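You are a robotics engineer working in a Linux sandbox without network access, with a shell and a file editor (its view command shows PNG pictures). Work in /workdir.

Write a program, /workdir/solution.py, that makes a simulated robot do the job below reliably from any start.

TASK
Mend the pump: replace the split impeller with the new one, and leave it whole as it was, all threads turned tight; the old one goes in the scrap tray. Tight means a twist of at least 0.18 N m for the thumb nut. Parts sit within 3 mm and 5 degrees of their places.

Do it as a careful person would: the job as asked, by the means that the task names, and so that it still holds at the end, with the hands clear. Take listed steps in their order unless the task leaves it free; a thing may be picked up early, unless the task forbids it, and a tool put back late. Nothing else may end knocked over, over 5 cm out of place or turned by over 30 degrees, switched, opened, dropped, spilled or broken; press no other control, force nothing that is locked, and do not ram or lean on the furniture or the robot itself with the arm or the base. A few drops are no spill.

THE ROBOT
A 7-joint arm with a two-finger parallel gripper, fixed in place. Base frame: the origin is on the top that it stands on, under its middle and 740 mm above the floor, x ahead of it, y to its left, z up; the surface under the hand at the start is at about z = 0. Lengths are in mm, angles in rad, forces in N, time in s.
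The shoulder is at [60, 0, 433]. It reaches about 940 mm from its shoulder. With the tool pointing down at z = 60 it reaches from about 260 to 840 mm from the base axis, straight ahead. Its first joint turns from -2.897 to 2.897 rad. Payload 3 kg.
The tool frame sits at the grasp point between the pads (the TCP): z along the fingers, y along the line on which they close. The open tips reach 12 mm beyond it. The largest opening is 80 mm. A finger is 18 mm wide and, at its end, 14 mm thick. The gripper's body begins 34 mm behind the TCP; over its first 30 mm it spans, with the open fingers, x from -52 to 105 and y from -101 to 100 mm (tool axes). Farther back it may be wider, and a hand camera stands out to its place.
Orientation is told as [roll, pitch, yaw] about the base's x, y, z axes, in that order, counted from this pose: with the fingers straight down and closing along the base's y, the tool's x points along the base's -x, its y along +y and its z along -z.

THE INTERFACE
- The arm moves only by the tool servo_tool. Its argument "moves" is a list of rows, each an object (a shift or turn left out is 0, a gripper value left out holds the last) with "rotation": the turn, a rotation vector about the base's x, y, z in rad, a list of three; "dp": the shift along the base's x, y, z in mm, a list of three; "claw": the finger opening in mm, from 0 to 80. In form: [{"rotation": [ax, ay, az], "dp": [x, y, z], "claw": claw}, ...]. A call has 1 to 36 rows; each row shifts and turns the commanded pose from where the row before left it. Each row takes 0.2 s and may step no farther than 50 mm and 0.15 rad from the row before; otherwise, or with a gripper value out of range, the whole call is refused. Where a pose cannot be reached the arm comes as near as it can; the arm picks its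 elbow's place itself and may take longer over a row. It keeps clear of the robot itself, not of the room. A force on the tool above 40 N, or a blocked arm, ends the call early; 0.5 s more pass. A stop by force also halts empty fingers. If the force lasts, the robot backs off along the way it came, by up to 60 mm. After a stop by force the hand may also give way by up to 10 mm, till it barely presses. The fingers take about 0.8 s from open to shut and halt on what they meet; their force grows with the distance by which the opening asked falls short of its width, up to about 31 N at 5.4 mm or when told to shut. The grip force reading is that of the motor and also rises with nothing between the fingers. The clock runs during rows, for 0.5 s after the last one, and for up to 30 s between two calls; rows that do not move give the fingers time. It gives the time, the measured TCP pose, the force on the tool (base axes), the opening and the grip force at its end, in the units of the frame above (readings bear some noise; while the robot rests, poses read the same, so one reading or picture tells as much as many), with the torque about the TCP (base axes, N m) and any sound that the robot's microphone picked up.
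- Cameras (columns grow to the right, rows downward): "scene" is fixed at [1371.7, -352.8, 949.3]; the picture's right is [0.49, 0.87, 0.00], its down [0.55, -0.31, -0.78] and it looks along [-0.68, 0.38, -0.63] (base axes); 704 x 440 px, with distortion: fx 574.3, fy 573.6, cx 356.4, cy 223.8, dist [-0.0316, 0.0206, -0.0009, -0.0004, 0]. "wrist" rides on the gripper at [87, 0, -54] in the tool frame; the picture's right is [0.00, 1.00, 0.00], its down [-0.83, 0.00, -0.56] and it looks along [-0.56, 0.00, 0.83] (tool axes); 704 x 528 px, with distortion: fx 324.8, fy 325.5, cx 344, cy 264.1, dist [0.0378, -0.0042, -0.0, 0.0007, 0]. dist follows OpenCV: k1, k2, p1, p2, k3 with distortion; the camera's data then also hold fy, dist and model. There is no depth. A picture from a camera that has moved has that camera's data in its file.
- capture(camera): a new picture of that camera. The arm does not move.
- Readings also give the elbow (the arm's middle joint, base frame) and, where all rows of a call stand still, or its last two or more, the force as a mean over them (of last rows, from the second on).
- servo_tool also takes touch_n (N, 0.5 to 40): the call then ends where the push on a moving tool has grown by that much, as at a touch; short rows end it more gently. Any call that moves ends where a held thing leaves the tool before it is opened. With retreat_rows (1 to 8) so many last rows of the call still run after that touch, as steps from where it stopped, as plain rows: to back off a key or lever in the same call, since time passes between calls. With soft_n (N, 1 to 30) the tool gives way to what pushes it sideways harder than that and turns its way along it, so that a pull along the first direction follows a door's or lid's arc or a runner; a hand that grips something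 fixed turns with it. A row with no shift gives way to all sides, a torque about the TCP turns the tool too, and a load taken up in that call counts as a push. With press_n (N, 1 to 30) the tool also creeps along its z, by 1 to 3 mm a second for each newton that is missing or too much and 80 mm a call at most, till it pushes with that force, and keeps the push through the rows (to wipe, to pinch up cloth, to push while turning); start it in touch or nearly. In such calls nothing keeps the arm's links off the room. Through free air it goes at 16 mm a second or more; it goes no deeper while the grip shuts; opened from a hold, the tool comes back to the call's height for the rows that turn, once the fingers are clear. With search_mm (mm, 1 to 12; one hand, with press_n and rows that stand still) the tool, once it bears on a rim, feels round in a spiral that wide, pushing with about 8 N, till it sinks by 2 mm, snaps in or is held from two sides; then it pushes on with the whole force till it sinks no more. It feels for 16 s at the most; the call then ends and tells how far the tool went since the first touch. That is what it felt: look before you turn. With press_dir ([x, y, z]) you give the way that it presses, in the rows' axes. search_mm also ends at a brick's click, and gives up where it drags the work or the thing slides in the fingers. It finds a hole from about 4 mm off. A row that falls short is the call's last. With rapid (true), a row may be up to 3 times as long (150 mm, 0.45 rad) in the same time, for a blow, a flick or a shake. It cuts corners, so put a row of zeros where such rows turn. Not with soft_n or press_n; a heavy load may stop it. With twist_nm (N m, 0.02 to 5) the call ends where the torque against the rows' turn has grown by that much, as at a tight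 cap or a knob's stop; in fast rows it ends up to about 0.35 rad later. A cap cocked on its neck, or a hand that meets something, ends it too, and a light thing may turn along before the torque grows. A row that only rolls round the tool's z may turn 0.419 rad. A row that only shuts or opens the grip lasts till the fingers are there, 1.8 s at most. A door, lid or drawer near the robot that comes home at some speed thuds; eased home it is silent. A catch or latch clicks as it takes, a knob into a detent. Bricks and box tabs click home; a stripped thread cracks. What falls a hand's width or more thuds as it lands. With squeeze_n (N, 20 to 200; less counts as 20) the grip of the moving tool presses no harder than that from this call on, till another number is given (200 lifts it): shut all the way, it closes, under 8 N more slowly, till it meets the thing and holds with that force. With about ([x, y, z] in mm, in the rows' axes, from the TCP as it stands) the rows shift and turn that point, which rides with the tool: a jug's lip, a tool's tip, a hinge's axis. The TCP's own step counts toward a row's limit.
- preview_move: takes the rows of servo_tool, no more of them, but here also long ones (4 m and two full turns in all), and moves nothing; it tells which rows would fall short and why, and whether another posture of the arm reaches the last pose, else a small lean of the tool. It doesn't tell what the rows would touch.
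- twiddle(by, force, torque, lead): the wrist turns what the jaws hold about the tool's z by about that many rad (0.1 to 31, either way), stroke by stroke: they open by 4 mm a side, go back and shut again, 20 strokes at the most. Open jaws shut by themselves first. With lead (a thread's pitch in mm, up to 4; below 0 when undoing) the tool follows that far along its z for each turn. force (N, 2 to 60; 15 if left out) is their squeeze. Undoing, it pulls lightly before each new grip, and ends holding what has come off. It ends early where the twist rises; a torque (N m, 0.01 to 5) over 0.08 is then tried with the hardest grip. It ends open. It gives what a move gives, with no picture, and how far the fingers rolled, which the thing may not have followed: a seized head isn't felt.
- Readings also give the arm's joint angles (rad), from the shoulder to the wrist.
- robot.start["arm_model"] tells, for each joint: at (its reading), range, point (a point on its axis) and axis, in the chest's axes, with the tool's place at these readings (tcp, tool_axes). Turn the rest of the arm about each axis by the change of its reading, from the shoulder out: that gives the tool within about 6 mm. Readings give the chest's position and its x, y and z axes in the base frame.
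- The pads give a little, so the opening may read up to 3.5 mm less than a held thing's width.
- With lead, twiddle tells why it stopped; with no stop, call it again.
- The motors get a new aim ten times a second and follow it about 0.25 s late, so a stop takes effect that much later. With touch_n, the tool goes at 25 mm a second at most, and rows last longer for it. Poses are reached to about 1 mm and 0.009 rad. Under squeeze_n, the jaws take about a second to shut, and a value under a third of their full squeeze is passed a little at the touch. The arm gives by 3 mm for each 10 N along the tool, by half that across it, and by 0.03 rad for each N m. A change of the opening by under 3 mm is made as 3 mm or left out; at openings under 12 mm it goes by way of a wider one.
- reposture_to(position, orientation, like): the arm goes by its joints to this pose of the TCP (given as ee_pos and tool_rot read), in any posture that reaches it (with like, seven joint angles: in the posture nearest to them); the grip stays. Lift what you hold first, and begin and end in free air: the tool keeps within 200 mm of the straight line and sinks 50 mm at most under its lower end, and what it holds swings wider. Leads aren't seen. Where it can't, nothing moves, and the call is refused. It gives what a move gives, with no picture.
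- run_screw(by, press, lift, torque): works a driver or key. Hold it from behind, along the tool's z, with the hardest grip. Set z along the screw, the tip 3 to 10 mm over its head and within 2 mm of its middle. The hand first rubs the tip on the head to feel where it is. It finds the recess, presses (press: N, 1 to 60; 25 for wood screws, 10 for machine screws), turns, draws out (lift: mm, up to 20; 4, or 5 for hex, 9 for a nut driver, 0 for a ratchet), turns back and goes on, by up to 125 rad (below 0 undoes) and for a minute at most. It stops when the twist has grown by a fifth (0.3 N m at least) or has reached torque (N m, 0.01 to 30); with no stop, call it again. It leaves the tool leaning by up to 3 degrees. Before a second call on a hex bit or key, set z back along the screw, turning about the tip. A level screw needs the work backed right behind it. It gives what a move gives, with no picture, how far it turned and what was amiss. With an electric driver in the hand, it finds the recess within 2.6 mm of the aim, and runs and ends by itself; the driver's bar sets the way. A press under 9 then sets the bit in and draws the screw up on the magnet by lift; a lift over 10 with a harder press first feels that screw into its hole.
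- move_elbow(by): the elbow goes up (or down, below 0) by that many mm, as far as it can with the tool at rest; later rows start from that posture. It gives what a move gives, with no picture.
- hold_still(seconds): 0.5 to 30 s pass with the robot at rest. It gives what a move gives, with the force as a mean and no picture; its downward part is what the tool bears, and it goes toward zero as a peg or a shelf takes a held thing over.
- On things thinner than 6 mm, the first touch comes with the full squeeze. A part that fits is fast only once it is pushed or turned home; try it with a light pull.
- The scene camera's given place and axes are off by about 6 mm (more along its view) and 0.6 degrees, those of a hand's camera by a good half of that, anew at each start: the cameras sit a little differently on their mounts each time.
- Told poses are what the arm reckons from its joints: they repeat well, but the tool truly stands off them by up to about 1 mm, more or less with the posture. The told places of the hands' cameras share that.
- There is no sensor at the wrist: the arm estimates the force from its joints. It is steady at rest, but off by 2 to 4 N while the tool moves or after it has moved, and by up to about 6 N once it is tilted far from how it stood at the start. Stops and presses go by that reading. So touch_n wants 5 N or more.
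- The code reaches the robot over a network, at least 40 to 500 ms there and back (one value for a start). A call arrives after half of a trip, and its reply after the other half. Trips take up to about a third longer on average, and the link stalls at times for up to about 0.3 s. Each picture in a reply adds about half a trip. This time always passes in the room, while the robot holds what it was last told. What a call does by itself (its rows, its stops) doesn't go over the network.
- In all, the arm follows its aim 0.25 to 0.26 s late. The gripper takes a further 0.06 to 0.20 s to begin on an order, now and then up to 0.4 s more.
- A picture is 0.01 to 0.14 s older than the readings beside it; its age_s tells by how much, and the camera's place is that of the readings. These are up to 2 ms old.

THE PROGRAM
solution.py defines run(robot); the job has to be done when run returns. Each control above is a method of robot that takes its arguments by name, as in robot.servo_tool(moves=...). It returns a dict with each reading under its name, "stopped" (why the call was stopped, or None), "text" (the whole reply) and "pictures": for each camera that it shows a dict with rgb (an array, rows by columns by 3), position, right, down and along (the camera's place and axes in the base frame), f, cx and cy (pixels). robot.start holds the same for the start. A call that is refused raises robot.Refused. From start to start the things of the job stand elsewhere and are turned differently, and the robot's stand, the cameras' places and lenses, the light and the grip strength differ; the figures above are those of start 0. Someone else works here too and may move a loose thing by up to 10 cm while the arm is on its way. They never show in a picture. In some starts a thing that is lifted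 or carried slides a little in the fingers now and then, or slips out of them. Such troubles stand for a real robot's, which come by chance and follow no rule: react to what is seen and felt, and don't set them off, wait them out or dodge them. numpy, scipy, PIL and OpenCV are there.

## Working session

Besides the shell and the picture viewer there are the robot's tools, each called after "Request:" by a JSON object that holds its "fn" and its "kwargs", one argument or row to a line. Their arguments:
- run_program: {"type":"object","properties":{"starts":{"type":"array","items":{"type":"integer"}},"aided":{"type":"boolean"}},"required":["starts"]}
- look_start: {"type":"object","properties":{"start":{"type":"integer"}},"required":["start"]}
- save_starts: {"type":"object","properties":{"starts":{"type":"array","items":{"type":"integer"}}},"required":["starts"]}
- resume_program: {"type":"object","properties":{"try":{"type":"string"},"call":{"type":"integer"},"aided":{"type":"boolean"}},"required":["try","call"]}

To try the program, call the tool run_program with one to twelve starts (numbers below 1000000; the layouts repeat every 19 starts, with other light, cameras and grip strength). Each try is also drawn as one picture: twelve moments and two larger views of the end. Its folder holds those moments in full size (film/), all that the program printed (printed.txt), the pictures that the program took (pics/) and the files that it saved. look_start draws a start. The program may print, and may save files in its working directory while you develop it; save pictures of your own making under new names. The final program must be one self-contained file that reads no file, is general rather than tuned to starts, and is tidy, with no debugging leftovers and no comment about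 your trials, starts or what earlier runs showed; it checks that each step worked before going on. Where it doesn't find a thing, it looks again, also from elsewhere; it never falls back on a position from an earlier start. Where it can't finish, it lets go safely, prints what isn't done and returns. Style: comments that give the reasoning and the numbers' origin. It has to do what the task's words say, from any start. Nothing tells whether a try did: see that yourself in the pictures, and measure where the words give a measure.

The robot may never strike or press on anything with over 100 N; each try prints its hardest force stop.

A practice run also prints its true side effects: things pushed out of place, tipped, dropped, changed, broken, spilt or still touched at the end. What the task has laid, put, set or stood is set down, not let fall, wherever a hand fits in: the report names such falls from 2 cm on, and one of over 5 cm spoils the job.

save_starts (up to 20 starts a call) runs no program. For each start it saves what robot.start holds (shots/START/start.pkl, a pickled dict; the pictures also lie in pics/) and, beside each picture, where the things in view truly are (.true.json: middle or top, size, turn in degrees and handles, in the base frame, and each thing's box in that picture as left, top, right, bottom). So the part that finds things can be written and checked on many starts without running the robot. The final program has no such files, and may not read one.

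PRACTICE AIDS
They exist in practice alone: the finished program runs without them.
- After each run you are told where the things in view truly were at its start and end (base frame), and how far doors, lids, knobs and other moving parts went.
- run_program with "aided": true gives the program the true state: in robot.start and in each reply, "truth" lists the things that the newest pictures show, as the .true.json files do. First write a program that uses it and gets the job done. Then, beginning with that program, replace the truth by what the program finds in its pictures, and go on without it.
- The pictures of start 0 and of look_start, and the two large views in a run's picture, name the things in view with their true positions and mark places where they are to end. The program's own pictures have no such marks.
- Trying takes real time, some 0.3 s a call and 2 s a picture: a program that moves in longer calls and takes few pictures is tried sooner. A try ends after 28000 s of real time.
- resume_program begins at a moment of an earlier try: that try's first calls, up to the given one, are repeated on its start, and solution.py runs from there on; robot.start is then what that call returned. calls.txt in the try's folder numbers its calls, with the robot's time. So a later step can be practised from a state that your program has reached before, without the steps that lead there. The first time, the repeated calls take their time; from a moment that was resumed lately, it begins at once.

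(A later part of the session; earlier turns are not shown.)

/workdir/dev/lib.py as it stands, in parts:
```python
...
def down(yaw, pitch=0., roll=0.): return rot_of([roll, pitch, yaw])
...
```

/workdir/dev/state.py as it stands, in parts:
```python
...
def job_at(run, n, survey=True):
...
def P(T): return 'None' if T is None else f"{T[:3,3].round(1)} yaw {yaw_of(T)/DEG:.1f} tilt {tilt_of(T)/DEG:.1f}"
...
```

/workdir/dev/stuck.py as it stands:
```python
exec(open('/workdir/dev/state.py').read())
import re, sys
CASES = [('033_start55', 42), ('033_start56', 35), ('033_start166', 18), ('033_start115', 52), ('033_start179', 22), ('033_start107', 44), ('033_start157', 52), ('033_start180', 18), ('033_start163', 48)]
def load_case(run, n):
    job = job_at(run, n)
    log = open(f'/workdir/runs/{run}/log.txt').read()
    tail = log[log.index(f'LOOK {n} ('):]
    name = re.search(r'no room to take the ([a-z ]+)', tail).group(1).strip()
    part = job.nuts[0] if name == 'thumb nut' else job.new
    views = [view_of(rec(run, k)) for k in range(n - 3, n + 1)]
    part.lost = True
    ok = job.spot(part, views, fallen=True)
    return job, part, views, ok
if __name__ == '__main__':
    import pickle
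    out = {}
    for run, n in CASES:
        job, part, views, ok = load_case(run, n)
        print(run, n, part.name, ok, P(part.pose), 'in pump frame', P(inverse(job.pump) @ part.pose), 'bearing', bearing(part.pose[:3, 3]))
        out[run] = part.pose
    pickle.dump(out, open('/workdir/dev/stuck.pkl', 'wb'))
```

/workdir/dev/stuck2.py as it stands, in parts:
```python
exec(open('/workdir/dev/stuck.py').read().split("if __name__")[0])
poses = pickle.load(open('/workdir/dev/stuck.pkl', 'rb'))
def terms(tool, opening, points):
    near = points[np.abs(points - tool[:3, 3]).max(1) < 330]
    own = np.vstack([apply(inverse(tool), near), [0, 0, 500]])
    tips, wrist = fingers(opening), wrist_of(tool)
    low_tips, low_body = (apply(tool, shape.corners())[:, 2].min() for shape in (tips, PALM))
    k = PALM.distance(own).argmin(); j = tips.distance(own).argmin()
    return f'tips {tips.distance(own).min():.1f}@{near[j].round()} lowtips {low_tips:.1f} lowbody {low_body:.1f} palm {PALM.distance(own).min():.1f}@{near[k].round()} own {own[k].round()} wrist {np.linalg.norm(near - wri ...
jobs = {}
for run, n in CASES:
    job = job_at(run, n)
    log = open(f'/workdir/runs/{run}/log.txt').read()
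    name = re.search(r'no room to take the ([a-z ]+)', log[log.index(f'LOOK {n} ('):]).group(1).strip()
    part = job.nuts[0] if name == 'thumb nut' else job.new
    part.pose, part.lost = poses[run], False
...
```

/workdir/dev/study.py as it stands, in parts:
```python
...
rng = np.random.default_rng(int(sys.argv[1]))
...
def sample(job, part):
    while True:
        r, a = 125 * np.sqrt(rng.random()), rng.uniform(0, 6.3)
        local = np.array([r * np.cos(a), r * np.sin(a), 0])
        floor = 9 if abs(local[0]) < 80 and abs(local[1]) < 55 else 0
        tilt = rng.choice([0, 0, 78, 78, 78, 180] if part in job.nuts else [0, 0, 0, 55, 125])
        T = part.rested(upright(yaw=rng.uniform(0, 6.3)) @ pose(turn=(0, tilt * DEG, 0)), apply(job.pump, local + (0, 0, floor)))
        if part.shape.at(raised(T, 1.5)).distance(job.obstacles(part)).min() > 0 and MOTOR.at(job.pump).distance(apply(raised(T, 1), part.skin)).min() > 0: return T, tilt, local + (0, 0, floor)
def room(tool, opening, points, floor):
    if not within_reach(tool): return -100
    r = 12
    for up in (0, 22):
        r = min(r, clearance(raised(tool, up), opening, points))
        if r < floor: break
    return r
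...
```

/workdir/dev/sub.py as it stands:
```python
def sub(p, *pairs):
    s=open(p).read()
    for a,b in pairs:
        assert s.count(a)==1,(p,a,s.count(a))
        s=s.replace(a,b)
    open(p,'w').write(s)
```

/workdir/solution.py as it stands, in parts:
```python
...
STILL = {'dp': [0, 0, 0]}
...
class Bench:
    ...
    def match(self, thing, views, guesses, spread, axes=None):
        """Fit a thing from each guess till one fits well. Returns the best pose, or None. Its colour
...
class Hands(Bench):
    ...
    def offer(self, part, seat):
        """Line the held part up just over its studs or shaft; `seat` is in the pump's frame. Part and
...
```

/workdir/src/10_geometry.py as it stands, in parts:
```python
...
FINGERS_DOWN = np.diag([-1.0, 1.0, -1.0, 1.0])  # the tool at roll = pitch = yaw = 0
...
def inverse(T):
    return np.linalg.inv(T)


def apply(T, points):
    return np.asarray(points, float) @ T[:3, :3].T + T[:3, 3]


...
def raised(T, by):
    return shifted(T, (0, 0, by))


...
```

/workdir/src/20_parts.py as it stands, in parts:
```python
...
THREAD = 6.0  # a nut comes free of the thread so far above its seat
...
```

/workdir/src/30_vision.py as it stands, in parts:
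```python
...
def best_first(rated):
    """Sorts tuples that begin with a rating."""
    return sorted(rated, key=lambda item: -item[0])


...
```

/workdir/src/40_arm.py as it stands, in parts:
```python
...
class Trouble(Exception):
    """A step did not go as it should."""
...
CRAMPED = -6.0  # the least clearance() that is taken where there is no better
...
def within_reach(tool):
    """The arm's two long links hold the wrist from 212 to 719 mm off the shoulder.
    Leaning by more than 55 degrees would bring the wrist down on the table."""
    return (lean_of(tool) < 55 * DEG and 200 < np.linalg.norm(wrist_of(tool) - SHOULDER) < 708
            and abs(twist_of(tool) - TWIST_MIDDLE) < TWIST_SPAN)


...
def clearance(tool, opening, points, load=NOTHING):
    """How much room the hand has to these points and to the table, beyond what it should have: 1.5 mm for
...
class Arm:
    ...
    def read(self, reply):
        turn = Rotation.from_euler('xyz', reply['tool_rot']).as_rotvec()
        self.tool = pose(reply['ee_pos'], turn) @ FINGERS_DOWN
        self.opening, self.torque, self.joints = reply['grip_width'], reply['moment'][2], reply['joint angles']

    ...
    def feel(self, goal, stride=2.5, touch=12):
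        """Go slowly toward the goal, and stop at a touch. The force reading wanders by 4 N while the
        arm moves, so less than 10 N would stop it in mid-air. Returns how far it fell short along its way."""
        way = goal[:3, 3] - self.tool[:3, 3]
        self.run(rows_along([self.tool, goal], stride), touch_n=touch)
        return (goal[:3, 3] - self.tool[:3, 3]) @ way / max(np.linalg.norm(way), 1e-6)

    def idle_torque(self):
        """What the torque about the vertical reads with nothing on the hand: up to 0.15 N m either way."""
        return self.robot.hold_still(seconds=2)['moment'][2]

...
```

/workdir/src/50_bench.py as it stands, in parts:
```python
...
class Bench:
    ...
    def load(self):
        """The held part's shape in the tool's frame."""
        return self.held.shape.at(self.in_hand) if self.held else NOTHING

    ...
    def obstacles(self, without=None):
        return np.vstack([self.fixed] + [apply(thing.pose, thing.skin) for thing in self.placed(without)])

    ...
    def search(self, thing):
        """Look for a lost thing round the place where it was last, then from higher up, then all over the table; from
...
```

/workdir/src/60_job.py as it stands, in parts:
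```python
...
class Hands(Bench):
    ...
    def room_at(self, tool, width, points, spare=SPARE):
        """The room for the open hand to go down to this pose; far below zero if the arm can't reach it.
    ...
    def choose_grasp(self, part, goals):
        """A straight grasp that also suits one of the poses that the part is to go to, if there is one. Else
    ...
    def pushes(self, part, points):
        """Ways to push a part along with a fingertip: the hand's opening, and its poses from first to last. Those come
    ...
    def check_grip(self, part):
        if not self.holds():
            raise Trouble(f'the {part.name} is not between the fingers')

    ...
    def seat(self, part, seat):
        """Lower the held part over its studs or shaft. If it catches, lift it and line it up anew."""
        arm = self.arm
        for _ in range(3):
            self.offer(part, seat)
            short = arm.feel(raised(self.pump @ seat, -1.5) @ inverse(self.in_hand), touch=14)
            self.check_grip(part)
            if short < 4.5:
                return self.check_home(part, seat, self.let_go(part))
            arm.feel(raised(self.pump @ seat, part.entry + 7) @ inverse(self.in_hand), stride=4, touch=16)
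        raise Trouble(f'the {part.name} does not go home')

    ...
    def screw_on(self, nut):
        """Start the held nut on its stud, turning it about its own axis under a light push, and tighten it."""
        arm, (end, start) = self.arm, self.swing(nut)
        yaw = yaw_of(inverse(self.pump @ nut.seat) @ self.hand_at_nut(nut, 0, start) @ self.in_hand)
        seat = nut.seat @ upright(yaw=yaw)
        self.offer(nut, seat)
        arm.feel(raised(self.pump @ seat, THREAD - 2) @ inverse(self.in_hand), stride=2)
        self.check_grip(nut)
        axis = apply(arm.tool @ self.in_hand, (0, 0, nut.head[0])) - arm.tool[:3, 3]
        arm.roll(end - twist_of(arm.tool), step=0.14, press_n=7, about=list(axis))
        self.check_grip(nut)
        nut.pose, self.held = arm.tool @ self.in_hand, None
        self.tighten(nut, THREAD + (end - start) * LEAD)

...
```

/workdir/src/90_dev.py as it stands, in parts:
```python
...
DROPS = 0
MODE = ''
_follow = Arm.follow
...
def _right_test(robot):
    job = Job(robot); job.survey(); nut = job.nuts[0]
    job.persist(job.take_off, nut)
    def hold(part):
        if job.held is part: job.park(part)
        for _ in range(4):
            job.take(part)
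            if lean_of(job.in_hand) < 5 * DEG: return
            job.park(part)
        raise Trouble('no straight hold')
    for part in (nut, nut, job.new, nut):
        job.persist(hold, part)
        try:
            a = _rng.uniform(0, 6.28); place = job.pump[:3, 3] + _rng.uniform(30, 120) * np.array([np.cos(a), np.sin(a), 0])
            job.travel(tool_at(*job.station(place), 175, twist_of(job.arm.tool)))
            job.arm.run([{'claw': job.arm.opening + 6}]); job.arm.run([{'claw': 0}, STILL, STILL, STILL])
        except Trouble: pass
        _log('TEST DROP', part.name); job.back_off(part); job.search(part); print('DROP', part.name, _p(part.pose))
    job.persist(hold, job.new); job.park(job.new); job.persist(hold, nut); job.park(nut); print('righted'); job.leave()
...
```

```bash
cd /workdir; cat > dev/stuck5.py <<'EOF'
exec(open('/workdir/dev/stuck.py').read().split("if __name__")[0])
exec('def terms' + open('/workdir/dev/stuck2.py').read().split('def terms')[1].split('jobs = {}')[0])
poses = pickle.load(open('/workdir/dev/stuck.pkl', 'rb'))
for run, n in [c for c in CASES if c[0][9:] in sys.argv[1:]]:
    job = job_at(run, n)
    log = open(f'/workdir/runs/{run}/log.txt').read()
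    name = re.search(r'no room to take the ([a-z ]+)', log[log.index(f'LOOK {n} ('):]).group(1).strip()
    part = job.nuts[0] if name == 'thumb nut' else job.new
    part.pose, part.lost = poses[run], False
    points = job.obstacles(part); rated = []; own = apply(inverse(job.pump), points)
    for opening, push in job.pushes(part, points):
        if all(within_reach(T) for T in push):
            rated.append((min(clearance(T, opening, points[::10]) for T in push), opening, push))
    rated = best_first((min(clearance(raised(T, up), opening, points) for T in push for up in (0, 20, 40, 60)), opening, push) for _, opening, push in best_first(rated)[:60])
    print(run, P(inverse(job.pump) @ part.pose))
    for room, opening, push in rated[:3]:
        T = min((raised(T, up) for T in push for up in (0, 20, 40, 60)), key=lambda T: clearance(T, opening, points))
        print(f'  {room:.1f} open {opening}', P(inverse(job.pump) @ push[0] @ FINGERS_DOWN), (inverse(job.pump) @ push[-1])[:3, 3].round(), 'worst', (inverse(job.pump) @ T)[:3, 3].round(), 'part', round(job.room_at(push[0], opening, apply(part.pose, part.skin), spare=0), 1), '\n       ', terms(inverse(job.pump) @ T, opening, own))
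EOF
export OMP_NUM_THREADS=1; python3 dev/stuck5.py 55 157 115 > dev/o0.txt & python3 dev/stuck5.py 56 166 > dev/o1.txt; wait; cat dev/o0.txt dev/o1.txt
```

```text
033_start55 [-11.1  50.6   9.3] yaw -89.7 tilt 0.0
  -10.3 open 78 [-27.4  27.4  52.7] yaw -59.7 tilt 30.0 [-61.  33.  53.] worst [-27.  27.  53.] part 6.5 
        tips 9.4@[15. 26. 48.] lowtips 37.5 lowbody 26.6 palm -2.3@[ -8.  11. 113.] own [-51.   9. -40.] wrist 66 202
  -10.7 open 78 [-28.7  36.8  52.7] yaw -59.7 tilt 30.0 [-62.  31.  53.] worst [-29.  37.  53.] part 12 
        tips 18.5@[23. 37. 63.] lowtips 37.5 lowbody 26.6 palm -2.7@[-79. 161.  53.] own [115.  19. -66.] wrist 65 204
  -11.0 open 78 [-79.9  28.   51.6] yaw -74.7 tilt 15.0 [-51.  45.  52.] worst [-51.  45.  52.] part 12 
        tips 16.8@[-4. 33. 67.] lowtips 37.5 lowbody 57.8 palm -3.0@[-65. 168.  65.] own [115.  18. -45.] wrist 55 201
033_start115 [69.3 27.   9.9] yaw 57.8 tilt 0.0
  -8.1 open 78 [117.   51.5  35. ] yaw 74.8 tilt 45.0 [117.  18.  35.] worst [117.  18.  35.] part 12 
        tips 6.0@[85. 30. 30.] lowtips 19.8 lowbody 24.4 palm -0.1@[151.  70.  29.] own [-47. -19. -38.] wrist 29 158
  -10.0 open 78 [96.2 59.5 35. ] yaw 89.8 tilt 45.0 [118.  33.  35.] worst [96. 59. 35.] part 12 
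        tips -1.0@[139.  65.  29.] lowtips 19.8 lowbody 24.4 palm 6.0@[ 85.  20. 120.] own [ 88.  11. -32.] wrist 24 174
  -10.5 open 78 [106.2  52.5  35. ] yaw 74.8 tilt 45.0 [118.  21.  35.] worst [112.  36.  35.] part 12 
        tips 10.9@[64. 47.  9.] lowtips 19.8 lowbody 24.4 palm -2.5@[ 90.  30. 105.] own [ 58.  20. -41.] wrist 34 170
033_start157 [-20.4  85.3  -0. ] yaw 0.4 tilt 0.0
  -7.5 open 78 [-97.2  77.   21.9] yaw 90.3 tilt 0.0 [-64.  86.  22.] worst [-64.  86.  42.] part 12 
        tips 24.8@[-120.  116.   17.] lowtips 29.9 lowbody 76.9 palm 0.5@[-41. -28. 123.] own [114. -22. -81.] wrist 30 184
  -10.7 open 78 [-86.7  83.   31.9] yaw 90.3 tilt 15.0 [-54.  92.  32.] worst [-54.  92.  32.] part 12 
        tips 18.6@[-112.  115.   11.] lowtips 17.9 lowbody 54.9 palm -2.7@[-70. 151.  59.] own [-50.  16. -42.] wrist 46 182
  -11.8 open 78 [-78.3  37.4  24. ] yaw -29.7 tilt 15.0 [-46.  46.  24.] worst [-46.  46.  24.] part 12 
        tips 1.0@[-72.  12.   9.] lowtips 9.9 lowbody 30.1 palm -3.8@[-21.  15.  77.] own [-49. -15. -42.] wrist 26 182
033_start56 [-48.6  -5.    9.7] yaw -150.3 tilt 0.0
  -6.0 open 78 [-17.1  60.7  43.4] yaw 135.4 tilt 45.0 [-23.  27.  43.] worst [-23.  27.  43.] part 10.2 
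        tips 4.3@[-37. -14.  40.] lowtips 28.2 lowbody 32.8 palm 2.0@[ -9.   9. 117.] own [ 68.   3. -36.] wrist 73 183
  -8.3 open 78 [-38.4  66.4  43.4] yaw -14.6 tilt 30.0 [-44.  33.  43.] worst [-44.  33.  43.] part 12 
        tips 4.2@[-37. -10.  36.] lowtips 28.2 lowbody 17.3 palm -0.3@[-24.   9. 102.] own [-51. -18. -38.] wrist 48 202
  -8.7 open 78 [-17.1  60.7  53.2] yaw 135.4 tilt 45.0 [-23.  27.  53.] worst [-17.  61.  53.] part 12 
        tips -0.7@[-37.  21.  52.] lowtips 38.0 lowbody 42.6 palm 23.7@[ -5.  12. 117.] own [ 76.  26. -15.] wrist 94 197
033_start166 [-0.8 67.5  8.8] yaw 179.0 tilt 77.9
  -16.8 open 78 [-54.7  68.9  33.4] yaw 90.1 tilt 0.0 [-119.   69.   33.] worst [-55.  69.  53.] part 4.4 
        tips 19.2@[-5. 94. 30.] lowtips 41.4 lowbody 88.4 palm -8.8@[-41. -28. 123.] own [ 97. -13. -70.] wrist 39 195
  -16.8 open 78 [-54.7  68.9  33.4] yaw 90.1 tilt 0.0 [-89.  69.  33.] worst [-55.  69.  53.] part 4.4 
        tips 19.2@[-5. 94. 30.] lowtips 41.4 lowbody 88.4 palm -8.8@[-41. -28. 123.] own [ 97. -13. -70.] wrist 39 195
  -19.5 open 78 [-36.2  35.7  33.4] yaw -44.9 tilt 0.0 [-100.   36.   33.] worst [-36.  36.  33.] part 5.5 
        tips 7.3@[-5. 87. 18.] lowtips 21.4 lowbody 68.4 palm -11.5@[-7.  7. 98.] own [-41.   0. -65.] wrist 27 175
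```

```bash
cd /workdir; python3 - <<'EOF'
s = open('dev/study.py').read()
s = s[:s.index('def room(')] + '''
def solve(job, part):
    g = job.choose_grasp(part, [])
    if g is not None: return 'grasp'
    points = job.obstacles(part)
    for opening, push in job.pushes(part, points):
        if all(job.room_at(tool, opening, points, spare=0) > CRAMPED for tool in push) and job.room_at(push[0], opening, apply(part.pose, part.skin), spare=0) > 0: return 'push'
    return 'NONE'
runs = sorted(glob.glob('/workdir/runs/02[467]_start*')); rng.shuffle(runs); seen = set()
for run in runs:
    layout = int(run.split('start')[1]) % 19
    if layout in seen: continue
    seen.add(layout); run = run.split('/')[-1]; job = job_at(run, 12); job.arm.can_reach = lambda tool: True
    for k in range(8):
        part = job.nuts[0]; job.held = None; top = job.nuts + [job.cover, job.chamber, job.old]
        for t in top: t.pose, t.lost = job.pump @ t.seat, False
        part.pose, tilt, local = sample(job, part); t0 = time.time()
        a = solve(job, part); b = ''
        if a != 'grasp':
            for t in top[1:]: t.lost = True
            b = solve(job, part)
        print(run, tilt, local.round(), a, b, f'{time.time() - t0:.0f}s', flush=True)
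'''
s = s.replace("r, a = 125 * np.sqrt(rng.random())", "r, a = 30 + 90 * rng.random()").replace("[0, 0, 78, 78, 78, 180]", "[0, 0, 78, 78, 180]")
open('dev/study2.py', 'w').write(s)
EOF
export OMP_NUM_THREADS=1; nohup python3 dev/study2.py 1 > dev/study1.txt 2>&1 &
export OMP_NUM_THREADS=1; nohup python3 dev/study2.py 2 > dev/study2.txt 2>&1 &
sed -i "s/^MODE = ''/MODE = 'right'/" src/90_dev.py; ./build.sh; grep -n "TROUBLE\|SPOT" runs/034_start1008/log.txt | cut -c1-160; grep -n "^ *seat(new" -A42 runs/034_start1008/log.txt | grep -v "~fit" | cut -c1-200 | sed -n 14,75p
```

```text
1806 solution.py
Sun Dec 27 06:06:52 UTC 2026
24:  SPOT scrap tray views 8 fallen False -> True [216.2 436.6  -0.9] yaw 95.1 tilt 0.0 cpu 2.3
25:  SPOT new impeller views 8 fallen False -> True [161.8 731.1  -0.3] yaw 43.8 tilt 0.0 cpu 2.3
326:        !! TROUBLE the arm did not get where it was sent (stopped in row 3: the held thing left the tool; the commanded pose is now the measured one)
339:  SPOT new impeller views 4 fallen True -> True [164.1 730.7  -0.6] yaw 49.7 tilt 0.0 cpu 12.9
426:    !! TROUBLE the new impeller does not go home
335-  >170  18 [-0.2  0.  -0.1]  -> [160.2, 709.8, 180.1] [0.002, 0.002, 1.433] w 31.1 F [0.6, -0.4, 0.4] Mz 0.02 q3 0.29 q7 0.15
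336-  LOOK 33 (call 171)
337-  >172  18 [-0.2  0.2 -0.1]  -> [160.7, 710.4, 180.3] [-0.003, 0.0, -0.117] w 31.1 F [0.1, -1.4, -0.4] Mz -0.04 q3 0.01 q7 1.553
338-  LOOK 34 (call 173)
339-  SPOT new impeller views 4 fallen True -> True [164.1 730.7  -0.6] yaw 49.7 tilt 0.0 cpu 12.9
341-  match(thumb nut) -> [ 54.9 599.5  -0.1] yaw 140.0 tilt 0.0
342-put_on(new impeller) call 173 t 416.1
343-  pick(new impeller, [6]) call 173 t 416.1
344-    reach(new impeller, .) call 173 t 416.1
345-      choose_grasp(new impeller) -> [ 0.   0.  26.6] yaw 30.0 tilt 180.0 w 14
346-      >174  1 [0. 0. 0.]  -> [160.7, 710.4, 180.3] [-0.003, 0.0, -0.117] w 31.1 F [0.1, -1.4, -0.4] Mz -0.05 q3 0.01 q7 1.553
347-      >175  36 [ 3.3 19.7  0. ]  -> [164.3, 730.4, 180.5] [0.002, -0.005, -1.883] w 31.1 F [0.6, -1.5, 1.1] Mz -0.05 q3 0.745 q7 -2.623
348-      >176  7 [   0.1    0.6 -109.3]  -> [164.2, 730.8, 70.9] [0.002, -0.003, -1.754] w 31.1 F [0.0, -0.7, 1.1] Mz -0.02 q3 0.672 q7 -2.749
349-      LOOK 35 (call 177)
354-      match(new impeller) -> [164.1 730.3  -0.6] yaw 49.7 tilt 0.0
355-      >178  3 [ -0.1  -0.5 -14.9]  -> [164.1, 730.5, 55.6] [-0.005, 0.003, -1.755] w 31.1 F [0.1, -1.2, 0.8] Mz 0.05 q3 0.663 q7 -2.752
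356-      >179  8 [ -0.   -0.2 -29.6] {'touch_n': 12} -> [163.6, 729.8, 25.7] [0.0, 0.002, -1.749] w 31.1 F [-0.4, -1.0, 0.2] Mz 0.07 q3 0.642 q7 -2.768
357-      LOOK 36 (call 180)
362-      match(new impeller) -> [164.4 729.7  -0.6] yaw 49.5 tilt 0.0
363-      >181  3 [ 0.8 -0.1  0.3]  -> [164.1, 730.2, 26.3] [0.0, 0.002, -1.749] w 31.1 F [-0.6, -0.7, -1.1] Mz 0.06 q3 0.642 q7 -2.77
364-      >182  3 [ 0.3 -0.5 -0.3]  -> [164.6, 730.1, 26.4] [0.004, -0.007, -1.756] w 31.1 F [-0.6, -1.1, -0.4] Mz 0.06 q3 0.641 q7 -2.768
--
369:  seat(new impeller, [ 0.  0. 73.] yaw 60.0 tilt 0.0) call 185 t 453.1
370-    offer(new impeller, [ 0.  0. 73.] yaw 60.0 tilt 0.0) call 185 t 453.1
371-      carry(new impeller, [195.6 599.5  73.2] yaw -30.2 tilt 0.0, 25.40) call 185 t 453.1
372-        >186  25 [  31.  -130.6   89.6]  -> [195.2, 598.1, 125.6] [0.0, 0.005, -3.142] w 12.9 F [-0.5, -1.0, -0.5] Mz 0.02 q3 0.536 q7 -1.363
373-        LOOK 37 (call 187)
378-      match(new impeller) -> [196.5 598.1  99.3] yaw -30.0 tilt 1.9
380-      IN HAND [ 0.6  0.  26.5] change [ 0.3  0.7 -0. ] [ 0.   0.  -0.2]
382-      >188  3 [-0.3  1.8 -8.7]  -> [194.9, 600.2, 116.6] [-0.005, -0.002, 3.133] w 12.9 F [-0.4, -0.7, 0.0] Mz 0.09 q3 0.527 q7 -1.356
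383-      LOOK 38 (call 189)
388-      match(new impeller) -> [196.4 600.   90.5] yaw -30.4 tilt 1.5
390-      IN HAND [ 0.9  0.5 26.4] change [ 0.3  0.4 -0.2] [-0.   0.  -0.1]
392-      >190  3 [-0.1  0.1  0.2]  -> [194.8, 600.3, 116.6] [0.007, 0.002, 3.124] w 12.9 F [-0.6, -0.9, -0.5] Mz 0.07 q3 0.525 q7 -1.349
393-    >191  8 [ -0.   -0.  -18.7] {'touch_n': 14} -> [194.6, 600.8, 111.8] [0.0, 0.005, 3.133] w 12.9 F [-0.4, -1.1, -0.4] Mz -0.01 q3 0.517 q7 -1.346 ## stopped in row 6: the force on the tool chan
394-    >192  3 [ 0.2 -0.5  8. ] {'touch_n': 16} -> [195.4, 600.0, 119.7] [0.0, 0.005, 3.133] w 12.9 F [0.0, -0.7, -0.4] Mz -0.01 q3 0.527 q7 -1.353
395-    offer(new impeller, [ 0.  0. 73.] yaw 60.0 tilt 0.0) call 192 t 467.1
396-      carry(new impeller, [195.7 599.7  73. ] yaw -30.2 tilt 0.0, 25.40) call 192 t 467.1
397-        >193  7 [-0.6  0.3  5.1]  -> [194.7, 600.3, 124.8] [-0.003, -0.002, 3.133] w 12.9 F [-0.2, -0.6, 0.4] Mz 0.04 q3 0.538 q7 -1.361
398-        LOOK 39 (call 194)
403-      match(new impeller) -> [195.9 599.9  98.5] yaw -30.7 tilt 1.4
405-      IN HAND [ 0.7  0.7 26.5] change [-0.2  0.2  0.1] [0.  0.  0.1]
407-      >195  3 [ 0.1 -0.1 -7.8]  -> [194.6, 600.2, 116.5] [0.007, 0.002, 3.124] w 12.9 F [-0.2, -0.1, 0.8] Mz 0.02 q3 0.525 q7 -1.347
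408-    >196  8 [  0.2  -0.  -18.4] {'touch_n': 14} -> [194.5, 600.6, 111.6] [0.0, 0.005, 3.133] w 12.9 F [-0.9, -1.9, 2.0] Mz 0.06 q3 0.517 q7 -1.346 ## stopped in row 6: the force on the tool change
409-    >197  3 [ 0.3 -0.4  8.4] {'touch_n': 16} -> [195.1, 600.1, 119.4] [-0.004, -0.003, 3.133] w 12.9 F [-0.8, -1.4, 0.2] Mz -0.04 q3 0.532 q7 -1.358
410-    offer(new impeller, [ 0.  0. 73.] yaw 60.0 tilt 0.0) call 197 t 475.0
411-      carry(new impeller, [195.6 599.5  73.2] yaw -30.2 tilt 0.0, 25.40) call 197 t 475.0
--
480:  seat(new impeller, [-0.  0. 73.] yaw 60.0 tilt 0.0) call 221 t 517.3
481-    offer(new impeller, [-0.  0. 73.] yaw 60.0 tilt 0.0) call 221 t 517.3
482-      carry(new impeller, [195.7 599.8  73.1] yaw -30.2 tilt 0.0, 25.40) call 221 t 517.3
483-        >222  32 [-149.5  258.7   88.1]  -> [196.4, 600.2, 124.6] [0.0, 0.004, 3.135] w 12.9 F [0.5, -0.5, 0.8] Mz 0.1 q3 0.555 q7 -1.346
484-        LOOK 45 (call 223)
489-      match(new impeller) -> [196.6 600.3  98.3] yaw -30.9 tilt 1.7
491-      IN HAND [-0.4 -0.1 26.5] change [-0.1 -0.1 -0.1] [0.  0.  0.3]
493-      >224  3 [-0.4 -0.5 -7.8]  -> [195.2, 599.7, 116.8] [0.005, -0.005, -3.133] w 12.9 F [0.9, -0.3, 0.2] Mz 0.02 q3 0.553 q7 -1.363
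494-      >225  3 [0.8 0.  0. ]  -> [196.7, 600.4, 116.9] [0.006, -0.005, 3.142] w 12.9 F [0.1, -1.6, 0.8] Mz 0.01 q3 0.552 q7 -1.358
495-      >226  3 [-0.7 -0.7 -0.1]  -> [196.4, 599.2, 117.0] [0.002, 0.007, 3.14] w 12.9 F [0.4, -1.2, 0.1] Mz 0.01 q3 0.545 q7 -1.342
496-    >227  8 [ -0.4   0.5 -19.1] {'touch_n': 14} -> [194.8, 600.3, 99.1] [0.007, 0.002, -3.133] w 12.9 F [-0.5, -2.4, 5.7] Mz 0.09 q3 0.527 q7 -1.347
497-    let_go(new impeller) call 227 t 532.4
498-      >228  2 [0. 0. 1.]  -> [194.9, 600.3, 98.2] [0.007, 0.002, -3.133] w 30.8 F [0.3, 0.1, 1.6] Mz 0.04 q3 0.525 q7 -1.346
499-      >229  4 [-0.  0. 45.]  -> [194.4, 599.8, 143.2] [0.007, 0.002, -3.133] w 30.8 F [0.4, -0.5, 0.1] Mz 0.03 q3 0.586 q7 -1.375
```

```bash
cd /workdir; grep -l "search_mm" runs/*/solution.py | cut -c6-8 | uniq | tr '\n' ' '; python3 - <<'EOF'
import glob,re,collections
c=collections.Counter()
for f in sorted(glob.glob('/workdir/runs/02[2-7]*/log.txt')+glob.glob('/workdir/runs/034*/log.txt')):
    L=open(f).read().split('\n'); 
    for i,l in enumerate(L):
        m=re.match(r'( *)seat\(([a-z ]+),',l)
        if m:
            n=0
            for k in L[i+1:]:
                if not k.startswith(m.group(1)+' '): break
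                n+= k.startswith(m.group(1)+'  offer(')
            c[m.group(2),n]+=1
            if n>1: print(f[14:-8],m.group(2),n)
print(sorted(c.items()))
EOF
grep -h "TROUBLE" runs/02[4-7]*/log.txt runs/034*/log.txt | sed 's/^ *//' | cut -c1-70 | sort | uniq -c | sort -rn
```

```text
024_start16 new impeller 2
024_start18 new impeller 3
024_start23 new impeller 2
027_start58 new impeller 2
034_start1007 new impeller 2
034_start1008 new impeller 3
[(('inlet cover', 1), 44), (('new impeller', 1), 46), (('new impeller', 2), 4), (('new impeller', 3), 2), (('pump chamber', 1), 47)]
     55 !! TROUBLE test drop
     26 !! TROUBLE the arm did not get where it was sent (out of reach)
     25 !! TROUBLE there is no room to take the inlet cover
     23 !! TROUBLE there is no room to take the pump chamber
     15 !! TROUBLE the thumb nut cannot be made out in the hand
     14 !! TROUBLE the thumb nut is not where it was put
     14 !! TROUBLE the arm did not get where it was sent (stopped in row 33: t
     12 !! TROUBLE there is no room to take the new impeller
      8 !! TROUBLE the split impeller cannot be found
      7 !! TROUBLE there is no free way for the hand
      3 !! TROUBLE the fingers did not get round the thumb nut
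      2 !! TROUBLE the thumb nut is not between the fingers
      2 !! TROUBLE the pump chamber is not between the fingers
      2 !! TROUBLE the inlet cover is not where it was put
      2 !! TROUBLE the fingers did not get round the new impeller
      2 !! TROUBLE the arm did not get where it was sent (stopped in row 10: t
      1 !! TROUBLE the pump does not look as it should
      1 !! TROUBLE the new impeller is not on its seat
      1 !! TROUBLE the new impeller does not go home
      1 !! TROUBLE the fingers did not get round the pump chamber
      1 !! TROUBLE the fingers did not get round the inlet cover
      1 !! TROUBLE the arm did not get where it was sent (stopped in row 8: th
      1 !! TROUBLE the arm did not get where it was sent (stopped in row 3: th
      1 !! TROUBLE the arm did not get where it was sent (stopped in row 1: th
      1 !! TROUBLE the arm did not get where it was sent (stopped in row 16: t
      1 !! TROUBLE the arm did not get where it was sent (stopped in row 15: t
      1 !! TROUBLE the arm did not get where it was sent (stopped in row 14: t
```

```bash
cd /workdir; cat src/[1-8]*.py > solution.py; cat >> solution.py <<'EOF'

def run(robot):
    o = robot.servo_tool(moves=[STILL] * 5, press_n=8, search_mm=3); print(o['text'], o['stopped'])
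    o = robot.servo_tool(moves=[{'dp': [0, 0, -1]}] * 2, touch_n=12); print(o['ee_pos'], o['contact_force'], o['stopped'])
    o = robot.servo_tool(moves=[{'dp': [0, 0, 1]}, {'claw': 31}, {'dp': [0, 0, 40]}])
EOF
```

```text
(no output)
```

Request:
{"fn": "resume_program", "kwargs": {
  "try": "034_start1008",
  "call": 191
}}

```text
start 1008: the program ran to its end; ended at 472 s after 3 calls; force stops 0; side effects: none; picture: runs/036_start1008/film.png
truly, at the start (base frame, mm): new impeller middle [161.0, 731.0, 11.0], turned 164.0 degrees; pump chamber middle [195.0, 593.0, 83.0], turned -90.0 degrees; inlet cover middle [195.0, 600.0, 106.0], turned -90.0 degrees; thumb nut middle [223.0, 572.0, 118.0], turned -90.0 degrees; thumb nut middle [166.0, 628.0, 118.0], turned -90.0 degrees; scrap tray top [216.0, 437.0, 4.0], turned 94.0 degrees
truly, at the end (base frame, mm): new impeller middle [195.0, 600.0, 84.0], turned 91.0 degrees; pump chamber middle [-31.0, 544.0, 13.0], turned -100.0 degrees; inlet cover middle [79.0, 401.0, 11.0], turned -79.0 degrees; thumb nut middle [55.0, 599.0, 16.0], turned -36.0 degrees; thumb nut middle [59.0, 496.0, 16.0], turned 162.0 degrees; split impeller middle [217.0, 437.0, 15.0], turned -100.0 degrees; scrap tray top [216.0, 437.0, 4.0], turned 94.0 degrees; scrap tray middle [216.0, 437.0, 15.0], turned 94.0 degrees; pump leaflet middle [432.0, 709.0, 133.0], turned -84.0 degrees; purple cotton reel middle [-55.0, 420.0, 28.0], turned -91.0 degrees; green cotton reel middle [-135.0, 780.0, 28.0], turned -93.0 degrees
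time: 469.3
ee_pos: [193.9, 599.5, 98.9]
tool_rot: [-0.002, 0.0, 3.135]
contact_force: [-0.2, -0.2, 1.5]
mean force: [-1.4, -2.19, 4.67]
moment: [-0.12, 0.08, 0.0]
grip_width: 12.9
grasp_force: 42.8
joint angles: [0.84, 0.852, 0.504, 1.873, -0.698, 0.599, -1.34]
elbow: [221.0, 239.1, 586.9]
joints allow a turn about the tool's z of: [4.363, -2.443]
the tool went since the first touch: [-0.5, -1.1, -12.6]
chest position: [-0.0, -0.1, 433.0]
chest axes: [[1.0, 0.0, 0.0], [0.0, 1.0, 0.0], [0.0, 0.0, 1.0]]
stopped in row 5: it sank and bears again, or is held from two sides; the commanded pose is now the measured one stopped in row 5: it sank and bears again, or is held from two sides; the commanded pose is now the measured one
[194.0, 599.8, 98.9] [-0.3, -1.6, 5.6] None
```

```bash
cd /workdir; python3 - <<'EOF'
exec(open('dev/sub.py').read())
sub('src/40_arm.py',
('''    def idle_torque(self):
''', '''    def sink(self, goal, **options):
        """Lower a held part's bore over a pin, till a touch. If that comes more than 4.5 mm early, the part rides
        on the pin's tip: then the hand feels round for the bore with a light push. Returns whether it got down."""
        if self.feel(goal, **options) > 4.5:
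            self.run([STILL] * 5, press_n=8, search_mm=3)
        return self.tool[2, 3] < goal[2, 3] + 4.5

    def idle_torque(self):
'''))
sub('src/60_job.py',
('''        """Lower the held part over its studs or shaft. If it catches, lift it and line it up anew."""''',
 '''        """Lower the held part over its studs or shaft. If it sticks, lift it and line it up anew."""'''),
('''            short = arm.feel(raised(self.pump @ seat, -1.5) @ inverse(self.in_hand), touch=14)
            self.check_grip(part)
            if short < 4.5:
''', '''            is_down = arm.sink(raised(self.pump @ seat, -1.5) @ inverse(self.in_hand), touch=14)
            self.check_grip(part)
            if is_down:
'''),
('''        arm.feel(raised(self.pump @ seat, THREAD - 2) @ inverse(self.in_hand), stride=2)
        self.check_grip(nut)
''', '''        if not arm.sink(raised(self.pump @ seat, THREAD - 2) @ inverse(self.in_hand), stride=2):
            raise Trouble('the thumb nut does not go onto its stud')
        self.check_grip(nut)
'''))
EOF
./build.sh; cat dev/study1.txt dev/study2.txt | awk '{print $(NF-2), $(NF-1)}' | sed 's/.*\] //' | sort | uniq -c;  grep -h "NONE" dev/study1.txt dev/study2.txt; grep -h -A1 "^ *offer(thumb" runs/034*/log.txt >/dev/null; python3 - <<'EOF'
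import glob,re
out=[]
for f in sorted(glob.glob('/workdir/runs/02[4-7]*/log.txt')+glob.glob('/workdir/runs/034*/log.txt')):
    L=open(f).read().split('\n')
    for i,l in enumerate(L):
        if "'press_n': 7" in l:
            k=L[i-1]; d=float(re.search(r'\[ *\S+ +\S+ +(\S+?) *\]',k).group(1)); z=float(re.search(r'-> \[\S+, \S+, (\S+)\]',k).group(1)); z0=float(re.search(r'-> \[\S+, \S+, (\S+)\]',[x for x in L[i-12:i-1] if '-> [' in x and x.strip().startswith('>')][-1]).group(1))
            out.append(round(z-(z0+d),1))
print(sorted(out))
EOF
```

```text
1814 solution.py
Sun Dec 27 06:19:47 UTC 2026
      1 NONE NONE
      2 NONE grasp
      2 NONE push
    110 grasp
     12 push grasp
     10 push push
024_start23 78 [-14.  78.   0.] NONE NONE 21s
026_start53 78 [ 38. 112.   0.] NONE push 37s
027_start58 78 [-66.  -7.   9.] NONE grasp 31s
026_start42 180 [-3. 48.  9.] NONE grasp 54s
026_start49 78 [-37. -49.   9.] NONE push 57s
[1.2, 1.2, 1.4, 1.4, 1.4, 1.5, 1.5, 1.5, 1.6, 1.6, 1.6, 1.6, 1.6, 1.7, 1.7, 1.7, 1.7, 1.7, 1.8, 1.8, 1.9, 1.9, 1.9, 1.9, 1.9, 2.0, 2.0, 2.0, 2.0, 2.0, 2.0, 2.0, 2.0, 2.0, 2.0, 2.0, 2.1, 2.1, 2.1, 2.1, 2.1, 2.1, 2.2, 2.2, 2.2, 2.2, 2.3, 2.3, 2.3, 2.3, 2.4, 2.4, 2.4, 2.4, 2.5, 2.5, 2.5, 2.5, 2.5, 2.8, 5.0, 5.6, 5.9, 6.2, 6.5, 6.6]
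```

```bash
cd /workdir; pkill -f study2.py; sed -i 's/more than 4.5 mm early/more than 4 mm early/; s/\*\*options) > 4.5:/**options) > 4:/; s/< goal\[2, 3\] + 4.5/< goal[2, 3] + 4/' src/40_arm.py; sed -i 's/_rng.uniform(30, 120)/_rng.uniform(40, 105)/; s/    for part in (nut, nut, job.new, nut):/    for part in (nut, nut, job.new):/' src/90_dev.py; grep -n "def sink" -A7 src/40_arm.py; grep -n "^MODE" src/90_dev.py; ./build.sh
```

```text
178:    def sink(self, goal, **options):
179-        """Lower a held part's bore over a pin, till a touch. If that comes more than 4 mm early, the part rides
180-        on the pin's tip: then the hand feels round for the bore with a light push. Returns whether it got down."""
181-        if self.feel(goal, **options) > 4:
182-            self.run([STILL] * 5, press_n=8, search_mm=3)
183-        return self.tool[2, 3] < goal[2, 3] + 4
184-
185-    def idle_torque(self):
61:MODE = 'right'
1814 solution.py
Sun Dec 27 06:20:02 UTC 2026
```

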